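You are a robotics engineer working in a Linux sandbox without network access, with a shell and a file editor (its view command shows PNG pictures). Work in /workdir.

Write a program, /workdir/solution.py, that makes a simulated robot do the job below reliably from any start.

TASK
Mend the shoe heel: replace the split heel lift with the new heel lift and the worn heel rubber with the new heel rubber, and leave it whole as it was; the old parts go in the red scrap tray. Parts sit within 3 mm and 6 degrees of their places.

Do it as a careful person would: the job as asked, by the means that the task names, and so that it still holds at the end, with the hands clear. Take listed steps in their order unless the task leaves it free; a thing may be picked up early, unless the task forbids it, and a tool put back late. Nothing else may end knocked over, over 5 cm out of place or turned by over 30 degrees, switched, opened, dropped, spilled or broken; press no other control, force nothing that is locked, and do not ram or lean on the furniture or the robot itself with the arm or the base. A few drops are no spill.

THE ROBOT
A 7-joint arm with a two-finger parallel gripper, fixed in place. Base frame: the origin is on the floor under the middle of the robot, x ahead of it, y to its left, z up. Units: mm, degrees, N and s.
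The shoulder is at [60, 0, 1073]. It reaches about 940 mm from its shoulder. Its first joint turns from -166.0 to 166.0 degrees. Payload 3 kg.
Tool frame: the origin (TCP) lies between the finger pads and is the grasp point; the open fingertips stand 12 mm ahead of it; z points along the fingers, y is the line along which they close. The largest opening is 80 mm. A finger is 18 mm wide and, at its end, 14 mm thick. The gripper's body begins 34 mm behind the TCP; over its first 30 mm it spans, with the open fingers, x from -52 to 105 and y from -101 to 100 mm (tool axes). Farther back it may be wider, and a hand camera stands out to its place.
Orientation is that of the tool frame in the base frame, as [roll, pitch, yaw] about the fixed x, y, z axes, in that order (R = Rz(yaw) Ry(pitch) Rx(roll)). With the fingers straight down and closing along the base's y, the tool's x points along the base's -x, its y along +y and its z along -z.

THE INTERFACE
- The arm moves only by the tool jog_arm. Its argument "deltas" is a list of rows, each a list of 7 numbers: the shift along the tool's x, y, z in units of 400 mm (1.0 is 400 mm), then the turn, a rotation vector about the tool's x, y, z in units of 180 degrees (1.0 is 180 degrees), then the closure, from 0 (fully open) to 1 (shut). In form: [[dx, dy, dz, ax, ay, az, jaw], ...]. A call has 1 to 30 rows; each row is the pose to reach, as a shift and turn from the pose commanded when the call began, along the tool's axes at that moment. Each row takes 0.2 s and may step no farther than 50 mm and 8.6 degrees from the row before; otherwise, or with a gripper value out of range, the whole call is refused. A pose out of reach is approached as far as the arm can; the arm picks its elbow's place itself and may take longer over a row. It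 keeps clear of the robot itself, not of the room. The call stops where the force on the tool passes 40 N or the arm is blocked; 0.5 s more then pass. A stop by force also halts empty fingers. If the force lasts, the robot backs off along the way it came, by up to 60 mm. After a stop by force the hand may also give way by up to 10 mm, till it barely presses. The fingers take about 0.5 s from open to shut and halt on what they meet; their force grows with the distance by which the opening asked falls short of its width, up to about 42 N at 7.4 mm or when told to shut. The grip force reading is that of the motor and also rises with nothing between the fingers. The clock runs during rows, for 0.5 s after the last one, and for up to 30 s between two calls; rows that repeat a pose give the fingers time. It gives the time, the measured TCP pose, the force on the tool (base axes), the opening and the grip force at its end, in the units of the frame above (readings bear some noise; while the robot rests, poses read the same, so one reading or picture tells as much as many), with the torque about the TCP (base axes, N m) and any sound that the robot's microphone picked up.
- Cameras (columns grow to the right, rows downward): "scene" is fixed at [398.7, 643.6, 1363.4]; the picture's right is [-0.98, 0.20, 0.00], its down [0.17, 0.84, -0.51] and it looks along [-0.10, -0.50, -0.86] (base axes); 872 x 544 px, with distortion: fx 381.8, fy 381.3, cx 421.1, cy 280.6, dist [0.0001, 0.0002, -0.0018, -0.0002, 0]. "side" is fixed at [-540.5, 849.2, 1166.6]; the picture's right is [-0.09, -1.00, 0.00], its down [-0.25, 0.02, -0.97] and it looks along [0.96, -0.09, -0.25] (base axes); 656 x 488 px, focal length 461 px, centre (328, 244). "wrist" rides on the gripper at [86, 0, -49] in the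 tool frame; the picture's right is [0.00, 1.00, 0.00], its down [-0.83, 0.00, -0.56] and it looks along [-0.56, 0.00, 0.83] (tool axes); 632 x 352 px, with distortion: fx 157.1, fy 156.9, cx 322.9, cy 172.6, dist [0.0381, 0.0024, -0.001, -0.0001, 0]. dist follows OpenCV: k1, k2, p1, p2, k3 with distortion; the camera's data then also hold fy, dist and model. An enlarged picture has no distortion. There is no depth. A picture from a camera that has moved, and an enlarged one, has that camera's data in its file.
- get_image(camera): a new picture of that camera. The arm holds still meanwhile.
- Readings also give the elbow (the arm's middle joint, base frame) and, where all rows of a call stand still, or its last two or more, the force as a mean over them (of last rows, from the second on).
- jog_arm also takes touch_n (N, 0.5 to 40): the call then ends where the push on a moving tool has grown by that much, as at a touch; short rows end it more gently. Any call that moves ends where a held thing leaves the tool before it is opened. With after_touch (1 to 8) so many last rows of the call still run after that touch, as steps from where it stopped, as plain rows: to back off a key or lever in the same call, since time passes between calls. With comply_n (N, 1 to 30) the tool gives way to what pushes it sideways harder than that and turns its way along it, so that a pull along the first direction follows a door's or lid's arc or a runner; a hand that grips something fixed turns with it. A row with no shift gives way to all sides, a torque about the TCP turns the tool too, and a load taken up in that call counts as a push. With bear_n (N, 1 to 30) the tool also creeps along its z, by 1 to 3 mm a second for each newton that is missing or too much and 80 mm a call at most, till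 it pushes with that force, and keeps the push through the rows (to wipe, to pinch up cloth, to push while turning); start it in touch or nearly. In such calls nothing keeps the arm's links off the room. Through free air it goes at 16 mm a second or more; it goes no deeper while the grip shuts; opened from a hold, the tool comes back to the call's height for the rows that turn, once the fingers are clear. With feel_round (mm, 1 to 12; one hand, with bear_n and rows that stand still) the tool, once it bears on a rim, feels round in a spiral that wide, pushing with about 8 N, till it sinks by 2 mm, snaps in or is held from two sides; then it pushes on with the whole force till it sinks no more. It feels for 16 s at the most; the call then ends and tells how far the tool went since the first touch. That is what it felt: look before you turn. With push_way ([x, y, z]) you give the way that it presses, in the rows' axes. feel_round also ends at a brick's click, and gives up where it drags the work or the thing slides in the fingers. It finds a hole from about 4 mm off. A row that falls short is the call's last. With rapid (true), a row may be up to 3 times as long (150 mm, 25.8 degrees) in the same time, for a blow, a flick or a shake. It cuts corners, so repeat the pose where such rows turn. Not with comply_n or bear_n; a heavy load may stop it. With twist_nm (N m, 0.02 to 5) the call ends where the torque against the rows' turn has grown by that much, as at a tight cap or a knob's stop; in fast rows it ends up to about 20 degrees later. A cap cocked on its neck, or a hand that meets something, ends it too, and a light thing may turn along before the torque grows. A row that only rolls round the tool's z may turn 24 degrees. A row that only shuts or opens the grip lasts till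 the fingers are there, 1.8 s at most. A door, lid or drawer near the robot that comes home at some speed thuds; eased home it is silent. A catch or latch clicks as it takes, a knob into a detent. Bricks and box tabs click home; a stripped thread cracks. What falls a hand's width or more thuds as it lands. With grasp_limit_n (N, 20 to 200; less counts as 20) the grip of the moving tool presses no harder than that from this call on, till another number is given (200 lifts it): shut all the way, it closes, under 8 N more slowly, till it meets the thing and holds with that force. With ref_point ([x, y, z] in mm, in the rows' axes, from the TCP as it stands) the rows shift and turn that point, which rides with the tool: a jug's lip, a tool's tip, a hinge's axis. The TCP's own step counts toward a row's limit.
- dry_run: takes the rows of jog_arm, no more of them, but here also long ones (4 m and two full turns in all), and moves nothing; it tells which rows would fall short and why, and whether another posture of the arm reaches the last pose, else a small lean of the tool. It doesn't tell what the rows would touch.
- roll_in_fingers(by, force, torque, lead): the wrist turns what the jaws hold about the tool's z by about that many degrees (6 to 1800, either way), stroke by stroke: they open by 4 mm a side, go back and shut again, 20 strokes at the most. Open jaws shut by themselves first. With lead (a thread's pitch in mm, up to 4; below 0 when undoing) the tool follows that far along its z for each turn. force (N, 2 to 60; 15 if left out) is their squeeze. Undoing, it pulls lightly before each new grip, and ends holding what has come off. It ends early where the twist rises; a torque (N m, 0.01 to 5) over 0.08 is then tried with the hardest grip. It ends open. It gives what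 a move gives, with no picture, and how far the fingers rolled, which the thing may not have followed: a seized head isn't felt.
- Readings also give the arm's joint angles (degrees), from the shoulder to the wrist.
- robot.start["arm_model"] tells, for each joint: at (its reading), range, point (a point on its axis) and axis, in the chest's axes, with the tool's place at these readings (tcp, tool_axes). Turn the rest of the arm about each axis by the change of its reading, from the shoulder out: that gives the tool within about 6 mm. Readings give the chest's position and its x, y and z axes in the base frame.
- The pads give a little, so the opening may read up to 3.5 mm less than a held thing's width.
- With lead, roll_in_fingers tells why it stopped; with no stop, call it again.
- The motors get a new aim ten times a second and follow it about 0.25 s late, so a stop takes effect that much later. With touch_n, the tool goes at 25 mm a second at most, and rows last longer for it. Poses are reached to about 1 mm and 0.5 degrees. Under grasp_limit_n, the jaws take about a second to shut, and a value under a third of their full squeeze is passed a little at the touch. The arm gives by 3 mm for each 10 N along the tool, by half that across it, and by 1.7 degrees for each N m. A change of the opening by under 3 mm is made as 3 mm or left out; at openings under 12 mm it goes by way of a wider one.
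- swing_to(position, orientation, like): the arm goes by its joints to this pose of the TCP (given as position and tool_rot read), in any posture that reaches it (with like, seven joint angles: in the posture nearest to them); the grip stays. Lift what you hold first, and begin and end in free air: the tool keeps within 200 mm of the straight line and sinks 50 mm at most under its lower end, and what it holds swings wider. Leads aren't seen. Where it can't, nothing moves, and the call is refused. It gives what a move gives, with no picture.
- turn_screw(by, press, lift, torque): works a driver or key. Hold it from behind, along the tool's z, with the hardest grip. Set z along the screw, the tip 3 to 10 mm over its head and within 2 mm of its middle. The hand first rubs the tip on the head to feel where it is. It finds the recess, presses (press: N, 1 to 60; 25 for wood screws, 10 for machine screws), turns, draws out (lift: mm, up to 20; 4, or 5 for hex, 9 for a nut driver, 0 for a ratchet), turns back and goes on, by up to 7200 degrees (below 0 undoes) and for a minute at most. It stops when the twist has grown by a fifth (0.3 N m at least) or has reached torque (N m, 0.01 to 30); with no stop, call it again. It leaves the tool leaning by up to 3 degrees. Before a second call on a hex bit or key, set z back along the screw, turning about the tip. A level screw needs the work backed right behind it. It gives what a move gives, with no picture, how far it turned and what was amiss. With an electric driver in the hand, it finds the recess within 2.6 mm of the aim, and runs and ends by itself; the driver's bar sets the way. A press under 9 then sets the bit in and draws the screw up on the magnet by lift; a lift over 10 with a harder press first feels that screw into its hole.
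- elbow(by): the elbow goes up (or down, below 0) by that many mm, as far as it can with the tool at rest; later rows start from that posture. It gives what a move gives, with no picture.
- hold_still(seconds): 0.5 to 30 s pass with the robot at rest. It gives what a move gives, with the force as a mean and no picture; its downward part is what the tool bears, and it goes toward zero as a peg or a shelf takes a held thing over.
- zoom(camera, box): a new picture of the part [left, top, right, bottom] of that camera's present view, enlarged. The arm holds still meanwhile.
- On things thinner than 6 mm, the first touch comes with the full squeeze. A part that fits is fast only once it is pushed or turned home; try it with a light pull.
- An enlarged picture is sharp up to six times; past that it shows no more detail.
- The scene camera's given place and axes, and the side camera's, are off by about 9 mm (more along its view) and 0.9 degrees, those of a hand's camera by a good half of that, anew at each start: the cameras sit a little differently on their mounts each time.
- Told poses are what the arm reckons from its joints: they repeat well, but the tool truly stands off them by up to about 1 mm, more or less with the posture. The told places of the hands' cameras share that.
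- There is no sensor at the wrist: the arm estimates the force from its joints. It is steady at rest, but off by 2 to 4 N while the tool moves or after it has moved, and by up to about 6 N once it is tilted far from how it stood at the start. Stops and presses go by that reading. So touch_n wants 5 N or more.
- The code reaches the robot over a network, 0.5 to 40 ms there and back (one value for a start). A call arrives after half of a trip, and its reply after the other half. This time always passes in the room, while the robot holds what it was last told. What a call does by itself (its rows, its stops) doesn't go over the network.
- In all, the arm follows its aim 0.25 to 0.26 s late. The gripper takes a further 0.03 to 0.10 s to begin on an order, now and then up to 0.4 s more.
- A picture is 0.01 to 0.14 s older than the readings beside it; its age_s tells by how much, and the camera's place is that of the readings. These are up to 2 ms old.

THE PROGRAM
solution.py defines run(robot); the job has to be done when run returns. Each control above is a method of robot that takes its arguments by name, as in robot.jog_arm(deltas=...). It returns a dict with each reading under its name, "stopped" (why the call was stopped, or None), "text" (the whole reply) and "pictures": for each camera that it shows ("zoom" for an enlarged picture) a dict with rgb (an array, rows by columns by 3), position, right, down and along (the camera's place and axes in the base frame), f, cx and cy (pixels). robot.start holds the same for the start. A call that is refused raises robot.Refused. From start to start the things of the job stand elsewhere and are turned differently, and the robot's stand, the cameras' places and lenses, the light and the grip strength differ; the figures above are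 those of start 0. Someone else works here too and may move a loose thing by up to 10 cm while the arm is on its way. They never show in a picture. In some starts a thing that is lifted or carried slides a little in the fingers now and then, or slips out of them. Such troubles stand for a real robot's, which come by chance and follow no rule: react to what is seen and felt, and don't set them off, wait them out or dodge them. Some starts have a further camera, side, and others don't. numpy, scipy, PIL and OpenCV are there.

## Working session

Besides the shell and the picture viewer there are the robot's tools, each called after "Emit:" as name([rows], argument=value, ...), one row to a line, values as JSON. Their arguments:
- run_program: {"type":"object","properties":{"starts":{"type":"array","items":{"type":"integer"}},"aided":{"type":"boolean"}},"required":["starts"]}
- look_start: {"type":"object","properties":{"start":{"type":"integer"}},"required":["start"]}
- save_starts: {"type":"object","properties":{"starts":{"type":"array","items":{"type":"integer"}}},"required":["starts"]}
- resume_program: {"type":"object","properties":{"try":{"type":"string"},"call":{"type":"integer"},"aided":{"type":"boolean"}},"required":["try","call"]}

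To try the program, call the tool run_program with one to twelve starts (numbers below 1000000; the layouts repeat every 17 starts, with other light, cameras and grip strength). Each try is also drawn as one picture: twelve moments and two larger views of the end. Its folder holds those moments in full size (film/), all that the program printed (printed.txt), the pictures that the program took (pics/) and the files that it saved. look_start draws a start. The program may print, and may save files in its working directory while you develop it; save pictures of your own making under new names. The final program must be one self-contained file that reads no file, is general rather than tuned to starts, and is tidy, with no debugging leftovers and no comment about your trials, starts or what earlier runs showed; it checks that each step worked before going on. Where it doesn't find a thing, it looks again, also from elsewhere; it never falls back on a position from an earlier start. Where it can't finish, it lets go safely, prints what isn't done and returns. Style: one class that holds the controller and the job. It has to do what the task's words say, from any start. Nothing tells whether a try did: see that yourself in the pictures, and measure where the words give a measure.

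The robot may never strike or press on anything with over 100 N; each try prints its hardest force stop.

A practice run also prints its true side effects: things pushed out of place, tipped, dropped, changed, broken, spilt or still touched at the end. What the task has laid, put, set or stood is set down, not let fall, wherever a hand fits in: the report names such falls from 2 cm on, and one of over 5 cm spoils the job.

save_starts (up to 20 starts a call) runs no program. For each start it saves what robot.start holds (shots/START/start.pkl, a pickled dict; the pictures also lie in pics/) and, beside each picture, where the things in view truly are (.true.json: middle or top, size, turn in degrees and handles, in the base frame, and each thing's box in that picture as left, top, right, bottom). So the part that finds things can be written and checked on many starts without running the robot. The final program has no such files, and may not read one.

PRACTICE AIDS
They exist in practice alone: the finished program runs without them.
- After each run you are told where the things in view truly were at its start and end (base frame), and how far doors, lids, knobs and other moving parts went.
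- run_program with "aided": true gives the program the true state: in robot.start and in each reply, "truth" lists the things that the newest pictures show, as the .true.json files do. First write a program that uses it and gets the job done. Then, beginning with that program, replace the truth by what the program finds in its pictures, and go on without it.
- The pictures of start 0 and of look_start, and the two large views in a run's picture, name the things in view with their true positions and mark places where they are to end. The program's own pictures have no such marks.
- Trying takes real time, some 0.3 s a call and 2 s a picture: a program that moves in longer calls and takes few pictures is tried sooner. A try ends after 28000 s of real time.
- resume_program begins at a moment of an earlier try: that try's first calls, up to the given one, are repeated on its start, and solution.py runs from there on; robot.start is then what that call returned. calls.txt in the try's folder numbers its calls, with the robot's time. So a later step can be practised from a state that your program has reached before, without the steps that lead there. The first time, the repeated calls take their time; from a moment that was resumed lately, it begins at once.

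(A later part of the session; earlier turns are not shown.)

```bash
cd /workdir/dev; ls; cat build.sh; wc -l src/*; cat src/a_head.py
```

```text
base.py
build.sh
cal.pkl
cal1.py
cal2.py
col.py
e1.py
e2.py
e3.py
ed.py
final.py
judge.py
lay.py
lf.pkl
meas.py
off.py
sheet.py
src
t1.py
t10.py
t11.py
t12.py
t2.py
t3.py
t4.py
t5.py
t6.py
t7.py
t8.py
t9.py
tints.py
vis0.py
vw.py
wrap.py
x1.npy
x2.pkl
#!/bin/bash
cd /workdir/dev && cat src/a_head.py src/b_arm.py src/c_eyes.py src/d_plan.py src/e_job.py > final.py
if [ "$1" = final ]; then cp final.py ../solution.py; else cat final.py wrap.py > ../solution.py; fi
python3 -m py_compile ../solution.py && rm -rf ../__pycache__; python3 -m pyflakes final.py 2>/dev/null; wc -l final.py
  304 src/a_head.py
   79 src/b_arm.py
  127 src/c_eyes.py
  187 src/d_plan.py
  492 src/e_job.py
 1189 total
"""Mends a shoe heel: a new lift for the split one, a new rubber for the worn one.

Units are mm, degrees and N, and poses are 4 x 4 matrices. A part's frame lies on its underside,
midway between its two holes, with x toward its straight edge. The heel's frame lies on the mat
under the two pins, with x toward the toe.
"""
import itertools
from functools import partial

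import cv2
import numpy as np
from numpy.linalg import inv, norm
from scipy.spatial.transform import Rotation

WORN, SMALL, RED, SPLIT = 'worn heel rubber', 'small heel lift', 'red heel lift', 'split heel lift'
BROAD, NEW_LIFT, NEW_RUBBER = 'broad heel lift', 'new heel lift', 'new heel rubber'

# The parts are D-shaped plates: length behind the origin, half width, thickness, seat's height.
PARTS = {
    BROAD: (36.3, 29.35, 8.0, 76.0),
    SPLIT: (33.9, 27.9, 8.0, 84.0),
    NEW_LIFT: (33.9, 27.9, 8.0, 84.0),
    RED: (31.8, 26.4, 8.0, 92.0),
    SMALL: (29.0, 24.85, 8.0, 100.0),
    WORN: (26.8, 23.3, 9.55, 108.0),
    NEW_RUBBER: (26.8, 23.3, 9.0, 108.0),
}
FRONT = 25.3
PIN_OFFSET, PIN_TOP, RUBBER_TOP = 11.5, 112.8, 117.55
TRAY_OUTER, TRAY_INNER, TRAY_RIM, TRAY_FLOOR = (55.0, 85.0), (48.0, 78.0), 28.0, 4.0
LEAFLET_HALF, LEAFLET_LENGTH, LEAFLET_LEAN = 215.0, 300.0, 27.0

# Boxes as x, y and z ranges: the hand without its fingers in the tool's frame, and the shoe on
# its stand in the heel's frame, there with the radius of the upright corners.
HAND = ((-24, 24, -102, 102, -64, -34), (-32, 32, -102, 102, -104, -64), (-52, -24, -22, 22, -88, -38),
        (62, 110, -18, 18, -80, -30), (30, 80, -8, 8, -112, -62), (-35, 35, -105, 105, -165, -104),
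        (-58, 58, -58, 58, -300, -104))
SHOE = ((-31, 93, -45, 45, 0, 10, 8), (-39, 90, -32, 32, 0, 76, 31), (25, 62, -32, 32, 0, 86, 0),
        (60, 130, -38, 38, 0, 108, 0), (85, 210, -42, 42, 0, 118, 40),
        (-15, 15, -3, 3, 0, PIN_TOP, 3))
FINGER = ((14, -7, 12), (16, -11, -7), (20, -19, -11), (26, -34, -19))  # thickness over a z range
FINGERTIP, OPEN, RELEASE, GRIP_AHEAD = 12.0, 80.0, 6.0, 2.0
MAP_HALF, MAP_CELL = (480, 280), 4
GRIP_FORCE, PRESS_FORCE = 40, 30

# Ranges of log(red / green), log(blue / green) and log(brightness), less those of the mat.
TINTS = {
    'mat': ((-0.50, -0.45, -1.8), (0.11, 0.12, 0.9)),
    'tray': ((1.00, -0.90, -1.2), (2.50, 0.10, 0.9)),
    'leaflet': ((0.16, -0.04, 0.2), (0.36, 0.14, 1.5)),
    BROAD: ((0.62, -0.75, -1.1), (1.05, -0.12, 0.1)),
    SPLIT: ((0.18, -0.20, -0.6), (0.45, 0.12, 0.9)),
    NEW_LIFT: ((0.38, -0.90, -0.2), (0.70, -0.18, 1.4)),
    RED: ((0.90, -0.85, -1.1), (1.90, -0.05, 0.7)),
    SMALL: ((0.20, -0.35, 0.1), (0.44, -0.02, 1.4)),
    WORN: ((0.18, -0.16, -0.8), (0.42, 0.16, 0.8)),
    NEW_RUBBER: ((-0.10, -0.30, -3.0), (0.70, 0.40, -0.7)),
}

# How far a fit may stray from its guess: shifts along x, y, z, then turns about them.
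ON_PLANE = (10, 10, 0.1, 0.2, 0.2, 15)
SEATED = (0.7, 0.7, 1.0, 0.5, 0.5, 2)
FIXED = (1.4, 1.4, 0.01, 0.01, 0.01, 0.5)
LEVEL = (10, 10, 15, 0.5, 0.5, 15)
LOOSE = (8, 8, 8, 6, 10, 10)


def pose(position, rotation=np.eye(3)):
    frame = np.eye(4)
    frame[:3, :3], frame[:3, 3] = rotation, position
    return frame


def step(six):
    """The pose of a shift and a rotation vector."""
    return pose(six[:3], Rotation.from_rotvec(six[3:], degrees=True).as_matrix())


def six_of(frame):
    return np.r_[frame[:3, 3], Rotation.from_matrix(frame[:3, :3]).as_rotvec(degrees=True)]


def flat(x=0.0, y=0.0, z=0.0, yaw=0.0):
    return step([x, y, z, 0, 0, yaw])


def apply(frame, points):
    return np.asarray(points, float) @ frame[:3, :3].T + frame[:3, 3]


def heading(vector):
    return np.degrees(np.arctan2(vector[1], vector[0]))


def wrap(angle):
    return (angle + 180) % 360 - 180


def downward(yaw, lean=0.0):
    """The tool's pose with the fingers down and its x along yaw; lean raises the camera's side."""
    return flat(yaw=yaw) @ step([0, 0, 0, 180, 0, 0]) @ step([0, 0, 0, 0, lean, 0])


def lifted(frame, by):
    return flat(z=by) @ frame


def between(start, goal, pace, swing=None):
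    """Poses from start to goal, pace mm apart at most; swing is the turn about the vertical."""
    if swing is None:
        swing = wrap(heading(goal[:, 1]) - heading(start[:, 1]))
    shift = goal[:3, 3] - start[:3, 3]
    tilt = six_of(inv(start) @ flat(yaw=-swing) @ goal) * [0, 0, 0, 1, 1, 1]
    count = int(max(norm(shift) / pace, (abs(swing) + norm(tilt)) / 7.5)) + 1
    return [pose(start[:3, 3] + k * shift, (flat(yaw=k * swing) @ start @ step(k * tilt))[:3, :3])
            for k in np.arange(1, count + 1) / count]


def camera_pose(picture):
    axes = np.array([picture['right'], picture['down'], picture['along']]).T
    return pose(picture['position'], Rotation.from_matrix(axes).as_matrix())


def skin(boxes, spacing=8.0):
    """Points on the faces of boxes."""
    clouds = []
    for box in boxes:
        low, high = np.array(box[0:6:2]), np.array(box[1:6:2])
        axes = [np.linspace(a, b, int(np.ceil((b - a) / spacing)) + 1) for a, b in zip(low, high)]
        points = np.stack(np.meshgrid(*axes), -1).reshape(-1, 3)
        clouds.append(points[((points == low) | (points == high)).any(1)])
    return np.vstack(clouds)


def distance(points, box):
    """The least distance from the points to a box with rounded upright corners."""
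    low, high, radius = np.array(box[0:6:2]), np.array(box[1:6:2]), box[6]
    gap = abs(points - (low + high) / 2) - (high - low) / 2 + [radius, radius, 0]
    across = np.hypot(*np.maximum(gap[:, :2], 0).T) + np.minimum(gap[:, :2].max(1), 0) - radius
    up = gap[:, 2]
    return (np.hypot(np.maximum(across, 0), np.maximum(up, 0)) + np.minimum(np.maximum(across, up), 0)).min()


def part_box(name):
    back, half, thickness, _ = PARTS[name]
    return -back, FRONT, -half, half, 0, thickness, 0


def outline(name):
    """A part's corners, anticlockwise."""
    back, half = PARTS[name][:2]
    turn = np.linspace(np.pi / 2, 1.5 * np.pi, 13)
    arc = np.c_[half - back + half * np.cos(turn), half * np.sin(turn)]
    return np.vstack([[FRONT, -half], [FRONT, half], arc])


def rectangle(half_x, half_y):
    return np.array([[1, -1], [1, 1], [-1, 1], [-1, -1]]) * [half_x, half_y]


def rim(corners, spacing):
    """Points along a polygon and its outward normals there."""
    points, normals = [], []
    for a, b in zip(corners, np.roll(corners, -1, axis=0)):
        count = max(1, round(norm(b - a) / spacing))
        points.append(a + (np.arange(count)[:, None] + 0.5) / count * (b - a))
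        normals.append(np.tile([b[1] - a[1], a[0] - b[0]] / norm(b - a), (count, 1)))
    return np.vstack(points), np.vstack(normals)


def rings(circles):
    """Points and tangents of level circles that are given as x, radius and z."""
    turn = np.radians(np.arange(0, 360, 20))
    outward = np.c_[np.cos(turn), np.sin(turn), 0 * turn]
    points = [radius * outward + [x, 0, z] for x, radius, z in circles]
    return np.reshape(points, (-1, 3)), np.tile(np.cross([0, 0, 1], outward), (len(circles), 1))


def pin_edges(eye, pixel):
    """The edges of the pins' chamfered tips, in the heel's frame."""
    return rings([(x, radius, z) for x in (PIN_OFFSET, -PIN_OFFSET)
                  for radius, z in ((1.76, PIN_TOP), (3.0, PIN_TOP - 1.25))])


def part_edges(name, pinned, eye, pixel):
    """Points and tangents of the part's edges that a camera at eye can tell apart."""
    points, normals = rim(outline(name), 1.8)
    thickness = PARTS[name][2]
    top, marks = np.full(len(points), thickness), []
    if name == WORN:
        top -= 0.1 * np.maximum(0, 9.8 - points[:, 0] + 0.52 * points[:, 1])
        marks = [(11.3, 2.3, thickness)]
    elif name != NEW_RUBBER and not pinned:
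        marks = [(x, 3.5, thickness) for x in (PIN_OFFSET, -PIN_OFFSET)]
    wall = ((eye[:2] - points) * normals).sum(1) * top / norm(eye)
    upper = (wall <= 0) | ((wall > 4 * pixel) & (name != NEW_RUBBER))
    tangents = np.c_[-normals[:, 1], normals[:, 0], 0 * top]
    edges = np.vstack([np.c_[points, top, tangents][upper], np.c_[points, 0 * top, tangents][wall > 0],
                       np.hstack(rings(marks))])
    return edges[:, :3], edges[:, 3:]


def project(view, points):
    """The pixels of points given in the camera's frame."""
    depth = np.maximum(points[..., 2:], 1.0)
    return view['f'] * points[..., :2] / depth + [view['cx'], view['cy']]


def sample(image, pixels):
    pixels = np.clip(pixels, -1e4, 1e4).astype(np.float32)
    return cv2.remap(image, pixels[..., 0], pixels[..., 1], cv2.INTER_LINEAR,
                     borderMode=cv2.BORDER_REPLICATE)


def in_picture(view, pixels):
    rows, columns = view['rgb'].shape[:2]
    return ((pixels > 3) & (pixels < [columns - 4, rows - 4])).all(-1)


def nearest_edges(view, pixels, normals, reach):
    """For each pixel, the edge next to it along its normal, and whether there is one."""
    offsets = np.arange(-reach - 1, reach + 1.01, 0.5)
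    across = pixels[:, None] + offsets[:, None] * normals[:, None]
    along = np.c_[-normals[:, 1], normals[:, 0]][:, None]
    profile = np.mean([sample(view['rgb'], across + k * along) for k in (-2, -1, 0, 1, 2)], axis=0)
    slope = norm(profile[:, 2:] - profile[:, :-2], axis=2)
    before, here, after, offsets = slope[:, :-2], slope[:, 1:-1], slope[:, 2:], offsets[2:-2]
    peaks = (here >= before) & (here > after) & (here > 2.2)
    merit = peaks * np.sqrt(here) * np.exp(-(offsets / reach) ** 2)
    best = np.arange(len(pixels)), merit.argmax(1)
    bend = np.minimum((before - 2 * here + after)[best], -1e-6)
    offset = offsets[best[1]] + np.clip(0.25 * (before - after)[best] / bend, -0.5, 0.5)
    return pixels + offset[:, None] * normals, peaks[best] & in_picture(view, pixels)


def solve(residual, start, slack, scale):
    """Robust least squares, with each unknown held near zero by its slack."""
    values, prior = np.array(start, float), np.diag(np.asarray(slack, float) ** -2)
    for _ in range(6):
        error = residual(values)
        slope = np.array([residual(values + 0.01 * unit) - error
                          for unit in np.eye(len(values))]) / 0.01
        weighted = slope / (scale ** 2 + error ** 2) / 4
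        values -= np.linalg.solve(weighted @ slope.T + prior, weighted @ error + prior @ values)
    return values


def tint(rgb):
    rgb = np.asarray(rgb, np.float32) + 4
    return np.log(np.stack([rgb[..., 0] / rgb[..., 1], rgb[..., 2] / rgb[..., 1], rgb.mean(-1)], -1))


def red_patches(picture):
    """The larger red patches: the ray to each, its solid angle and the greener colour round it."""
    colour = tint(cv2.GaussianBlur(picture['rgb'], (0, 0), 1.0))
    count, labels, stats, centres = cv2.connectedComponentsWithStats((colour[..., 0] > 0.9).astype(np.uint8))
    patches = []
    for label in sorted(range(1, count), key=lambda label: -stats[label, cv2.CC_STAT_AREA])[:5]:
        area, mask = stats[label, cv2.CC_STAT_AREA], (labels == label).astype(np.uint8)
        ring = colour[cv2.dilate(mask, np.ones((int(np.sqrt(area) * 0.6) + 5,) * 2, np.uint8)) > mask]
        ray = np.r_[(centres[label] - [picture['cx'], picture['cy']]) / picture['f'], 1]
        patches.append({'eye': np.array(picture['position']),
                        'ray': camera_pose(picture)[:3, :3] @ ray / norm(ray),
                        'angle': area / picture['f'] ** 2 / norm(ray) ** 3,
                        'round': np.median(ring[ring[:, 0] <= np.percentile(ring[:, 0], 35)], axis=0)})
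    return patches


def tray_between(first, second):
    """Where the rays to two red patches meet, and how badly that suits the tray."""
    rays, gap = np.c_[first['ray'], -second['ray']], second['eye'] - first['eye']
    ranges = np.linalg.lstsq(rays, gap, rcond=None)[0]
    if ranges.min() < 100 or first['ray'] @ second['ray'] > 0.97:
        return np.inf, None
    areas = np.array([first['angle'], second['angle']]) * ranges ** 2
    misfit = norm(rays @ ranges - gap) / 30 + abs(np.log(areas / (3.3 * np.prod(TRAY_OUTER)))).sum()
    return misfit, (first['eye'] + ranges[0] * first['ray'] + second['eye'] + ranges[1] * second['ray']) / 2


def edge_field(image):
    """Each pixel's edge as a doubled-angle vector: 0 long on plain ground, 1 on a clear edge."""
    logs = np.log(image + 12)
    dx, dy = (cv2.Sobel(logs, cv2.CV_32F, *order, scale=1 / 8) for order in ((1, 0), (0, 1)))
    xx, yy, xy = (dx * dx).sum(2), (dy * dy).sum(2), (dx * dy).sum(2)
    return np.dstack([xx - yy, 2 * xy]) / (xx + yy + 0.002)[..., None]


def stencil(corners, drop, radius):
    """Weights that reward a plate's colour and edges; its underside shows shifted by drop."""
    inside = np.zeros((2 * radius + 1,) * 2, np.uint8)
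    hull = cv2.convexHull(np.round((np.vstack([corners, corners + drop]) + radius) * 16).astype(np.int32))
    cv2.fillConvexPoly(inside, hull, 1, shift=4)
    band = cv2.dilate(inside, cv2.getStructuringElement(cv2.MORPH_ELLIPSE, (9, 9))) - inside
    weights = np.zeros(inside.shape + (3,), np.float32)
    weights[..., 0] = inside / inside.sum() - band / band.sum()
    points, normals = rim(corners, 0.7)
    wall = normals @ drop > 1
    points, normals = np.vstack([points, points[wall] + drop]), np.vstack([normals, normals[wall]])
    columns, rows = np.round(points + radius).astype(int).T
    doubled = np.c_[normals[:, 0] ** 2 - normals[:, 1] ** 2, 2 * normals.prod(1)]
    np.add.at(weights[..., 1:], (rows, columns), doubled / len(points))
    return weights
```

```bash
cd /workdir/dev; cat src/b_arm.py src/c_eyes.py
```

```text
class HeelMender:
    """Drives the arm, reads its pictures and does the job. A failed step raises RuntimeError."""

    def __init__(self, robot):
        self.robot = robot
        self.note(robot.start)
        self.aim, self.opening = self.tool, OPEN
        self.shoulder = np.add(robot.start['chest position'], robot.start['arm_model']['point'][1])
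        self.told_mount = inv(self.tool) @ camera_pose(robot.start['pictures']['wrist'])
        self.mount = self.told_mount
        self.hand_skin = skin(HAND)
        self.mat_tint = self.heel = self.leaflet = self.tray = self.free = self.rooms = None
        self.stack = [BROAD, SPLIT, RED, SMALL, WORN]
        self.lying, self.missing = {}, {}
        self.held = self.load = None

    # Moving

    def note(self, reply):
        turn = Rotation.from_euler('xyz', reply['tool_rot'], degrees=True)
        self.tool, self.width = pose(reply['position'], turn.as_matrix()), reply['width']
        self.snapped = 'snap' in reply.get('text', '')

    def follow(self, path, rest=0, **limits):
        """Runs through the poses and rests at the last for some rows; False if it was stopped."""
        while path:
            leg, path = path[:20], path[20:]
            rows = [[*(six_of(inv(self.aim) @ goal) / [400, 400, 400, 180, 180, 180]).tolist(),
                     1 - self.opening / OPEN] for goal in leg + leg[-1:] * (0 if path else rest)]
            reply = self.robot.jog_arm(deltas=rows, grasp_limit_n=GRIP_FORCE, **limits)
            self.note(reply)
            self.aim = self.tool if reply['stopped'] else leg[-1]
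            if self.held and (self.width < 30 or 'left the tool' in (reply['stopped'] or '')):
                self.lost()
            if reply['stopped']:
                return False
        return True

    def lost(self):
        name, self.held = self.held, None
        self.missing[name], self.opening = self.tool, min(OPEN, max(self.width, 2 * PARTS[name][1]) + 14)
        raise RuntimeError(f'the {name} is not in the fingers')

    def trust_reading(self, share):
        """Rows start from the commanded pose, which isn't told: draws its estimate to the reading."""
        error = six_of(inv(self.aim) @ self.tool)
        self.aim = self.aim @ step(error * (share if norm(error) < 3 else 1))

    def move(self, goal, pace=10.0, exact=False, rest=0, **limits):
        """Goes straight to the goal, pace mm in each row; False if it was stopped."""
        self.trust_reading(1.0 if exact else 0.3)
        return self.follow(between(self.aim, goal, pace), rest, **limits)

    def feel_to(self, goal, pace=2.0, force=10.0, exact=False):
        """Goes gently to the goal, or till it touches; gives the distance that is left."""
        for _ in range(2):
            before = self.tool
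            if self.move(goal, pace, exact, touch_n=force) or norm((self.tool - before)[:3, 3]) < 1.5:
                break
            if norm((self.tool - goal)[:3, 3]) < 3:
                break
        return norm((self.tool - goal)[:3, 3])

    def rise(self, by, pace=10.0):
        return self.move(lifted(self.aim, by), pace)

    def travel(self, goal):
        """Goes to the goal through free air: straight if it can, else over the top."""
        for _ in range(2):
            self.trust_reading(0.3)
            if not self.follow(self.route(self.aim, goal), rest=2):
                raise RuntimeError('the arm was stopped on its way')
            if norm(six_of(inv(goal) @ self.tool)) < 4:
                return
        raise RuntimeError('the arm cannot reach a pose')

    def grip(self, opening):
        self.opening = float(np.clip(opening, 0, OPEN))
        self.follow([self.aim], rest=2)
    # Seeing

    def picture(self, camera, box=None):
        """An undistorted picture of a part of a camera's view, or of all of it."""
        rows, columns = self.robot.start['pictures'][camera]['rgb'].shape[:2]
        box = np.clip((0, 0, columns, rows) if box is None else box, [0, 0, 40, 40],
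                      [columns - 40, rows - 40, columns, rows])
        return self.robot.zoom(camera=camera, box=[int(edge) for edge in box])['pictures']['zoom']

    def view_of(self, picture):
        return {'rgb': cv2.GaussianBlur(picture['rgb'].astype(np.float32), (0, 0), 0.8),
                'f': picture['f'], 'cx': picture['cx'], 'cy': picture['cy'],
                'tool': camera_pose(picture) @ inv(self.told_mount)}

    def look(self, point=None, radius=None):
        """The hand camera's view of a point's surroundings, or of all that lies ahead of it."""
        lens = self.robot.start['pictures']['wrist']
        if radius is None:
            box = np.tile(lens['rgb'].shape[1::-1], 2) * [0.11, 0, 0.89, 0.78]
        else:
            ahead = apply(inv(self.tool @ self.mount), point)
            middle, half = project(lens, ahead), radius * lens['f'] / max(ahead[2], 40)
            box = np.r_[middle - half, middle + half]
        return self.view_of(self.picture('wrist', box))

    def camera(self, view):
        return view['tool'] @ self.mount

    def likeness(self, rgb, name):
        """How well colours suit a thing, from 0 to 1."""
        low, high = TINTS[name]
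        colour = tint(rgb) - self.mat_tint
        excess = np.maximum(0, np.maximum(low - colour, colour - high)) / (0.06, 0.08, 0.2)
        return np.exp(-(excess ** 2).sum(-1)).astype(np.float32)

    def plan_view(self, view, plane, half, cell):
        """The picture laid onto a plane, with x along the columns, and which cells it covers."""
        axes = [np.arange(-round(h / cell), round(h / cell) + 1) * cell for h in half]
        x, y = np.meshgrid(*axes)
        cells = apply(plane, np.dstack([x, y, 0 * x]))
        points = apply(inv(self.camera(view)), cells)
        pixels = project(view, points)
        image = cv2.GaussianBlur(sample(view['rgb'], pixels), (0, 0), 0.7)
        seen = in_picture(view, pixels) & (points[..., 2] > 1) & ~self.behind_leaflet(view, cells)
        return image, seen, np.dstack([x, y])

    def behind_leaflet(self, view, points):
        """Which points the leaflet hides; it shows drawings of the parts there."""
        if self.leaflet is None:
            return np.zeros(points.shape[:-1], bool)
        eye, points = apply(inv(self.leaflet), self.camera(view)[:3, 3]), apply(inv(self.leaflet), points)
        crossing = eye + (points - eye) * eye[1] / np.minimum(eye[1] - points[..., 1:2], -1.0)
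        return (points[..., 1] > 3) & (abs(crossing[..., 0]) < LEAFLET_HALF + 15)

    def matches(self, view, name, corners, plane, half, cell, yaws, thickness=0.0, count=3):
        """The likeliest poses of a plate whose top lies in a plane, each with its score."""
        eye = apply(inv(plane), self.camera(view)[:3, 3])
        drop = eye[:2] * thickness / max(eye[2] + thickness, 0.4 * norm(eye)) / cell
        radius = int(norm(corners, axis=1).max() / cell + norm(drop)) + 6
        image, seen, grid = self.plan_view(view, plane, np.add(half, radius * cell), cell)
        field = np.dstack([self.likeness(image, name), edge_field(image)]) * seen[..., None]
        shapes = [corners @ flat(yaw=yaw)[:2, :2].T / cell for yaw in yaws]
        scores = np.array([cv2.matchTemplate(field, stencil(shape, drop, radius), cv2.TM_CCORR)
                           for shape in shapes])
        best, grid = scores.max(0), grid[radius:-radius, radius:-radius]
        found = []
        for _ in range(count):
            row, column = np.unravel_index(best.argmax(), best.shape)
            yaw = yaws[scores[:, row, column].argmax()]
            found.append((best[row, column], plane @ flat(*grid[row, column], 0, yaw)))
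            best[norm(grid - grid[row, column], axis=2) < 3.5 * cell] = -1
        return found

    def fit_edges(self, view, edges, guess, slack):
        """Fits a model's edges. Gives its pose, the share of them that was found and those marks."""
        base, values = inv(self.camera(view)) @ guess, np.zeros(6)
        pixel = norm(base[:3, 3]) / view['f']
        for reach in np.minimum((3.0, 2.0, 1.4, 1.0, 0.8), slack[0]):
            place = base @ step(values)
            points, tangents = edges(inv(place)[:3, 3], pixel)
            pixels = project(view, apply(place, points))
            ahead = project(view, apply(place, points + 0.1 * tangents)) - pixels
            normals = ahead[:, ::-1] * [1, -1] / (norm(ahead, axis=1, keepdims=True) + 1e-9)
            marks, found = nearest_edges(view, pixels, normals, max(2.5, reach / pixel))
            points, marks, normals = points[found], marks[found], normals[found]

            def misses(values):
                return ((project(view, apply(base @ step(values), points)) - marks) * normals).sum(1)

            values = solve(misses, values, slack, max(0.5, 0.25 * reach / pixel))
        close = abs(misses(values)) < max(0.7, 0.3 / pixel)
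        return guess @ step(values), close.sum() / len(found), (points[close], marks[close], normals[close])

    def fit(self, view, name, guess, slack, pinned=False):
        """Fits a part. Gives its pose, a score from 0 to 1 for edges and colour, and the marks."""
        place, share, marks = self.fit_edges(view, partial(part_edges, name, pinned), guess, slack)
        face = np.insert(0.75 * rim(outline(name), 3.0)[0], 2, PARTS[name][2], axis=1)
        face = project(view, apply(inv(self.camera(view)) @ place, face))
        return place, share * np.sqrt(self.likeness(sample(view['rgb'], face[None]), name).mean()), marks

    def spot(self, view, name, plane, half, heights=(0,), turn=180, slack=ON_PLANE):
        """The best fit of a part that lies on a plane, or at one of these heights over it."""
        thickness, wide = PARTS[name][2], max(half) > 45
        yaws = np.arange(-turn, min(turn + 1, 180), 7.5)
        found = []
        for height in heights:
            if wide:
                top = plane @ flat(z=height + thickness / 2)
                found += [(score, place @ flat(z=-thickness / 2)) for score, place in
                          self.matches(view, name, outline(name), top, half, 1.8, yaws)]
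            else:
                top = plane @ flat(z=height + thickness)
                found += [(score, place @ flat(z=-thickness)) for score, place in
                          self.matches(view, name, outline(name), top, half, 1.0, yaws, thickness)]
        found.sort(key=lambda match: -match[0])
        if wide:
            return max((self.spot(view, name, place, (12, 12), turn=7.5, slack=slack)
                        for _, place in found[:4]), key=lambda fit: fit[1])
        best = max((self.fit(view, name, place, slack) for _, place in found[:3]),
                   key=lambda fit: fit[1])
        # The stacked layers offer parallel edges, so a middling fit is tried again a little aside.
        for shift in ((4, 0), (-4, 0), (0, 4), (0, -4)) * 2:
            if 0.3 < best[1] < 0.85:
                best = max(best, self.fit(view, name, best[0] @ flat(*shift), slack),
                           key=lambda fit: fit[1])
        return best
```

```bash
cd /workdir/dev; cat src/d_plan.py
```

```text
    # Keeping clear

    def obstacles(self, but=None):
        """What the hand has to keep off: the way into each box's frame, the box and its top."""
        if self.heel is None:
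            return []
        things = [(place, part_box(name)) for name, place in self.lying.items() if name != but]
        if self.tray is not None:
            (x, y), (inner_x, inner_y) = TRAY_OUTER, TRAY_INNER
            walls = (-x, -inner_x, -y, y), (inner_x, x, -y, y), (-x, x, -y, -inner_y), (-x, x, inner_y, y)
            things += [(self.tray, wall + (0, TRAY_RIM, 0)) for wall in walls]
        back, half, thickness, seat = PARTS[self.stack[-1]]
        stack = (-back - 2, 30, -half - 2, half + 2, 0, seat + thickness, half)
        things += [(self.heel, box) for box in SHOE + (stack,)]
        if self.leaflet is not None:
            half = LEAFLET_HALF + 15
            things.append((self.leaflet, (-half, half, -1, 60, -20, LEAFLET_LENGTH, 0)))
        return [(inv(frame), box, apply(frame, skin([box], 1e3))[:, 2].max()) for frame, box in things]

    def hand_points(self, opening, laden=True):
        """Points on the hand at this opening and on the part that it holds, in the tool's frame."""
        fingers = [(-9, 9, *sorted((side * opening / 2, side * (opening / 2 + thickness))), low, high)
                   for side in (1, -1) for thickness, low, high in FINGER]
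        clouds = [self.hand_skin, skin(fingers, 6.0)]
        if laden and self.held:
            clouds.append(apply(self.load, np.insert(rim(outline(self.held), 4.0)[0], 2, 0, axis=1)))
        return np.vstack(clouds)

    def clearance(self, poses, points, obstacles, enough=-np.inf):
        """The least gap, up to 30 mm, to the obstacles at these poses; stops once under enough."""
        least = 30.0
        for tool in poses:
            cloud = apply(tool, points)
            for into, box, top in obstacles:
                near = cloud[cloud[:, 2] < top + least]
                least = min(least, distance(apply(into, near), box)) if len(near) else least
                if least < enough:
                    return least
        return least

    def bearing(self, tool):
        return heading(tool[:3, 3] - self.shoulder)

    def wrist_turn(self, tool):
        """The tool's yaw from the arm's own bearing, on the branch that the wrist can take."""
        return (heading(tool[:, 1]) + 90 - self.bearing(tool) - 48) % 360 + 48

    def in_reach(self, tool):
        arm = apply(tool, [0, 0, -210]) - self.shoulder
        along = arm @ tool[:3, 2]
        stretch = np.hypot(along, norm(arm - along * tool[:3, 2]) - 88)
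        return stretch < 700 and 85 < self.wrist_turn(tool) < 370

    def clear(self, tool, points, obstacles, margin):
        """Whether the hand can go straight down to a pose with this much room to spare."""
        path = [lifted(tool, rise) for rise in (0, 35, 70)]
        return (self.in_reach(path[0]) and self.in_reach(path[-1])
                and self.clearance(path, points, obstacles, margin) >= margin)

    def route(self, start, goal):
        swing = self.wrist_turn(goal) - self.wrist_turn(start) + wrap(self.bearing(goal) - self.bearing(start))
        points, obstacles = self.hand_points(max(self.width, self.opening)), self.obstacles()
        if self.clearance(between(start, goal, 15.0, swing), points, obstacles, 20) >= 20:
            return between(start, goal, 35.0, swing)
        for level in max(start[2, 3], goal[2, 3]) + np.arange(0, 260, 15):
            first, last = lifted(start, level - start[2, 3]), lifted(goal, level - goal[2, 3])
            if self.clearance(between(first, last, 15.0, swing), points, obstacles, 18) >= 18:
                return between(start, first, 20.0) + between(first, last, 35.0, swing) + between(last, goal, 20.0)
        raise RuntimeError('no clear way for the hand')

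    def viewpoint(self, place, height):
        """A clear pose from which the hand camera looks almost straight down on a place, or None."""
        points, obstacles = self.hand_points(OPEN), self.obstacles()
        for back, rise, yaw in itertools.product((55, 10, 100), (0, 40, 80), (0, -45, -90, 45, -135)):
            over = flat(*place[:2, 3], self.heel[2, 3] + height + rise, heading(self.heel[:, 0]) + yaw)
            tool = over @ flat(-back) @ downward(0)
            if self.in_reach(tool) and self.clearance([tool], points, obstacles, 20) >= 20:
                return tool
        return None

    def grasps(self, name, place):
        """Firm ways to take a lying part, the cheapest first: cost, tool pose and opening."""
        back, half = PARTS[name][:2]
        stances = [(skew, 0) for skew in (0, 6, -6, 12, -12, 18, -18)] + [(0, 12), (6, 12), (-6, 12)]
        ways = []
        for side, (skew, lean), shift in itertools.product((0, 180, 90, -90), stances, (0, 7, -7)):
            turn, across = flat(yaw=side + skew), side % 180 == 0
            sides = (outline(name) @ turn[:2, :2])[:, 1]
            sine, cosine = np.sin(np.radians(lean)), np.cos(np.radians(lean))
            ahead = (GRIP_AHEAD if across else half - back) * turn[0, 0] + shift - 9 * sine
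            middle = flat(ahead, (sides.min() + sides.max()) / 2, FINGERTIP * cosine + 9 * sine + 1.2)
            cost = 20 * (side != 0) + 10 * (not across) + 2 * abs(skew) + 2 * lean + 2 * abs(shift)
            ways.append((cost, place @ turn @ middle @ downward(0, lean), min(OPEN, np.ptp(sides) + 18)))
        return sorted(ways, key=lambda way: way[0])

    def plan_grasp(self, name, place):
        """The best clear grasp as the tool's pose and the opening, or None."""
        obstacles, least, best = self.obstacles(but=name), np.inf, None
        margin = 5.0 if place[2, 3] < self.heel[2, 3] + 40 else 0.3
        for cost, tool, opening in self.grasps(name, place):
            points = self.hand_points(opening)
            tool = lifted(tool, max(0, self.heel[2, 3] + 0.8 - apply(tool, points)[:, 2].min()))
            if cost < least and self.clear(tool, points, obstacles, margin):
                cost += 8 * max(0, 12 - self.clearance([tool, lifted(tool, 35)], points, obstacles))
                if cost < least:
                    least, best = cost, (tool, opening)
        return best

    def plan_drag(self, name, place):
        """Poses that set one open finger on a part and draw it out into the open, or None."""
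        points, obstacles = self.hand_points(OPEN), self.obstacles(but=name)
        rim_points = np.insert(rim(outline(name), 6.0)[0], 2, 3.0, axis=1)
        top = place @ flat(z=PARTS[name][2] + FINGERTIP)
        starts = [top @ flat(yaw=yaw) @ flat(ahead, side) @ downward(0) for yaw, ahead, side
                  in itertools.product(range(0, 360, 10), (0, 8, -8), (47, -47, 56, -56))]
        starts = [(self.clearance([tool, lifted(tool, 35), lifted(tool, 70)], points, obstacles, 5), tool)
                  for tool in starts if self.in_reach(tool)]
        most, best = -np.inf, None
        for gap, tool in sorted(starts, key=lambda start: -start[0])[:4]:
            for yaw in range(0, 360, 15):
                slides = [pose(flat(yaw=yaw)[:3, 0] * length) for length in (20, 40, 60, 80)]
                hand = self.clearance([slide @ tool for slide in slides], points, obstacles, 5)
                part = self.clearance([slide @ place for slide in slides], rim_points, obstacles, -2)
                end = slides[-1] @ place
                merit = min(gap, hand) + 0.2 * self.room(end) + 0.1 * norm((end - self.heel)[:2, 3])
                if min(gap, hand) >= 5 and part >= -2 and self.room(end) > 15 and merit > most:
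                    most, best = merit, (tool, slides[-1] @ tool)
        return best

    def room(self, place):
        """How far the bare mat reaches round a place."""
        column, row = np.round((inv(self.heel) @ place)[:2, 3] / MAP_CELL + np.divide(MAP_HALF, MAP_CELL))
        inside = 0 <= row < self.free.shape[0] and 0 <= column < self.free.shape[1]
        return self.rooms[int(row), int(column)] if inside else 0.0

    def placing(self, place):
        """The tool's pose that lays the held part at a place."""
        up = self.load[:3, 2] * -np.sign(self.load[2, 2])
        tool = downward(0, np.clip(np.degrees(np.arctan2(up[0], -up[2])), -10, 35))
        part, lowest = tool @ self.load, apply(tool, self.hand_points(self.width))[:, 2].min()
        return place @ inv(flat(*part[:2, 3], lowest, heading(part[:, 0]))) @ tool

    def mountable(self):
        """Whether the held part lies in the fingers so that the hand can bring it to its seat."""
        tool, obstacles = self.heel @ flat(z=PARTS[self.held][3]) @ inv(self.load), self.obstacles()
        return (tool[2, 2] < -0.75 and self.clear(tool, self.hand_skin, obstacles, 8)
                and self.clear(tool, self.hand_points(self.width + 14, laden=False), obstacles, 0.3)
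                and self.clear(tool, self.hand_points(self.width, laden=False), obstacles, 0.3))

    def plan_parking(self):
        """A place on the bare mat for the held part, from which it is easy to take again."""
        laying, taking = self.placing(np.eye(4)), self.grasps(self.held, np.eye(4))[0][1]
        points, obstacles = self.hand_points(OPEN), self.obstacles()
        empty = self.hand_points(OPEN, laden=False)
        spots = []
        for x, y in itertools.product(*(np.arange(-half, half, 15) for half in MAP_HALF)):
            room = self.room(self.heel @ flat(x, y))
            others = [norm((self.heel @ flat(x, y) - place)[:2, 3]) for place in self.lying.values()]
            cost = 0.1 * np.hypot(x, y) + max(0, 70 - room) + max(0, 105 - min(others, default=105))
            if room > 42:
                spots += [(cost + 0.1 * abs(yaw), x, y, yaw) for yaw in (0, -45, -90, -135, -180, 45)]
        for margin, (_, *spot) in itertools.product((18, 10), sorted(spots)):
            place = self.heel @ flat(*spot[:2], 0, spot[2])
            if (self.clear(place @ laying, points, obstacles, margin)
                    and self.clear(place @ taking, empty, obstacles, margin)):
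                return place
        raise RuntimeError('no free place on the mat')

    def plan_scrapping(self):
        """A place in the tray for the held part, as far as may be from the middle or the other part."""
        laying, points = self.placing(np.eye(4)), self.hand_points(self.width + RELEASE)
        other = next((name for name, place in self.lying.items() if self.in_tray(place)), None)
        shun = (inv(self.tray) @ self.lying[other])[1, 3] if other else 0.0
        spots = sorted(itertools.product(range(-15, 16, 5), range(-48, 49, 3), range(-135, 46, 15)),
                       key=lambda spot: 0.3 * abs(spot[0]) + 0.02 * abs(spot[2]) - abs(spot[1] - shun))
        turn = heading(self.heel[:, 0]) - heading(self.tray[:, 0])
        for margin, but in ((4.5, None), (3, None), (1.5, None), (3, other), (0, other)):
            obstacles = self.obstacles(but)
            for x, y, yaw in spots:
                place = self.tray @ flat(x, y, TRAY_FLOOR, turn + yaw)
                if self.clear(place @ laying, points, obstacles, margin):
                    return place
        raise RuntimeError('no room in the tray')

    def in_tray(self, place):
        return bool((abs((inv(self.tray) @ place)[:2, 3]) < TRAY_INNER).all())
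```

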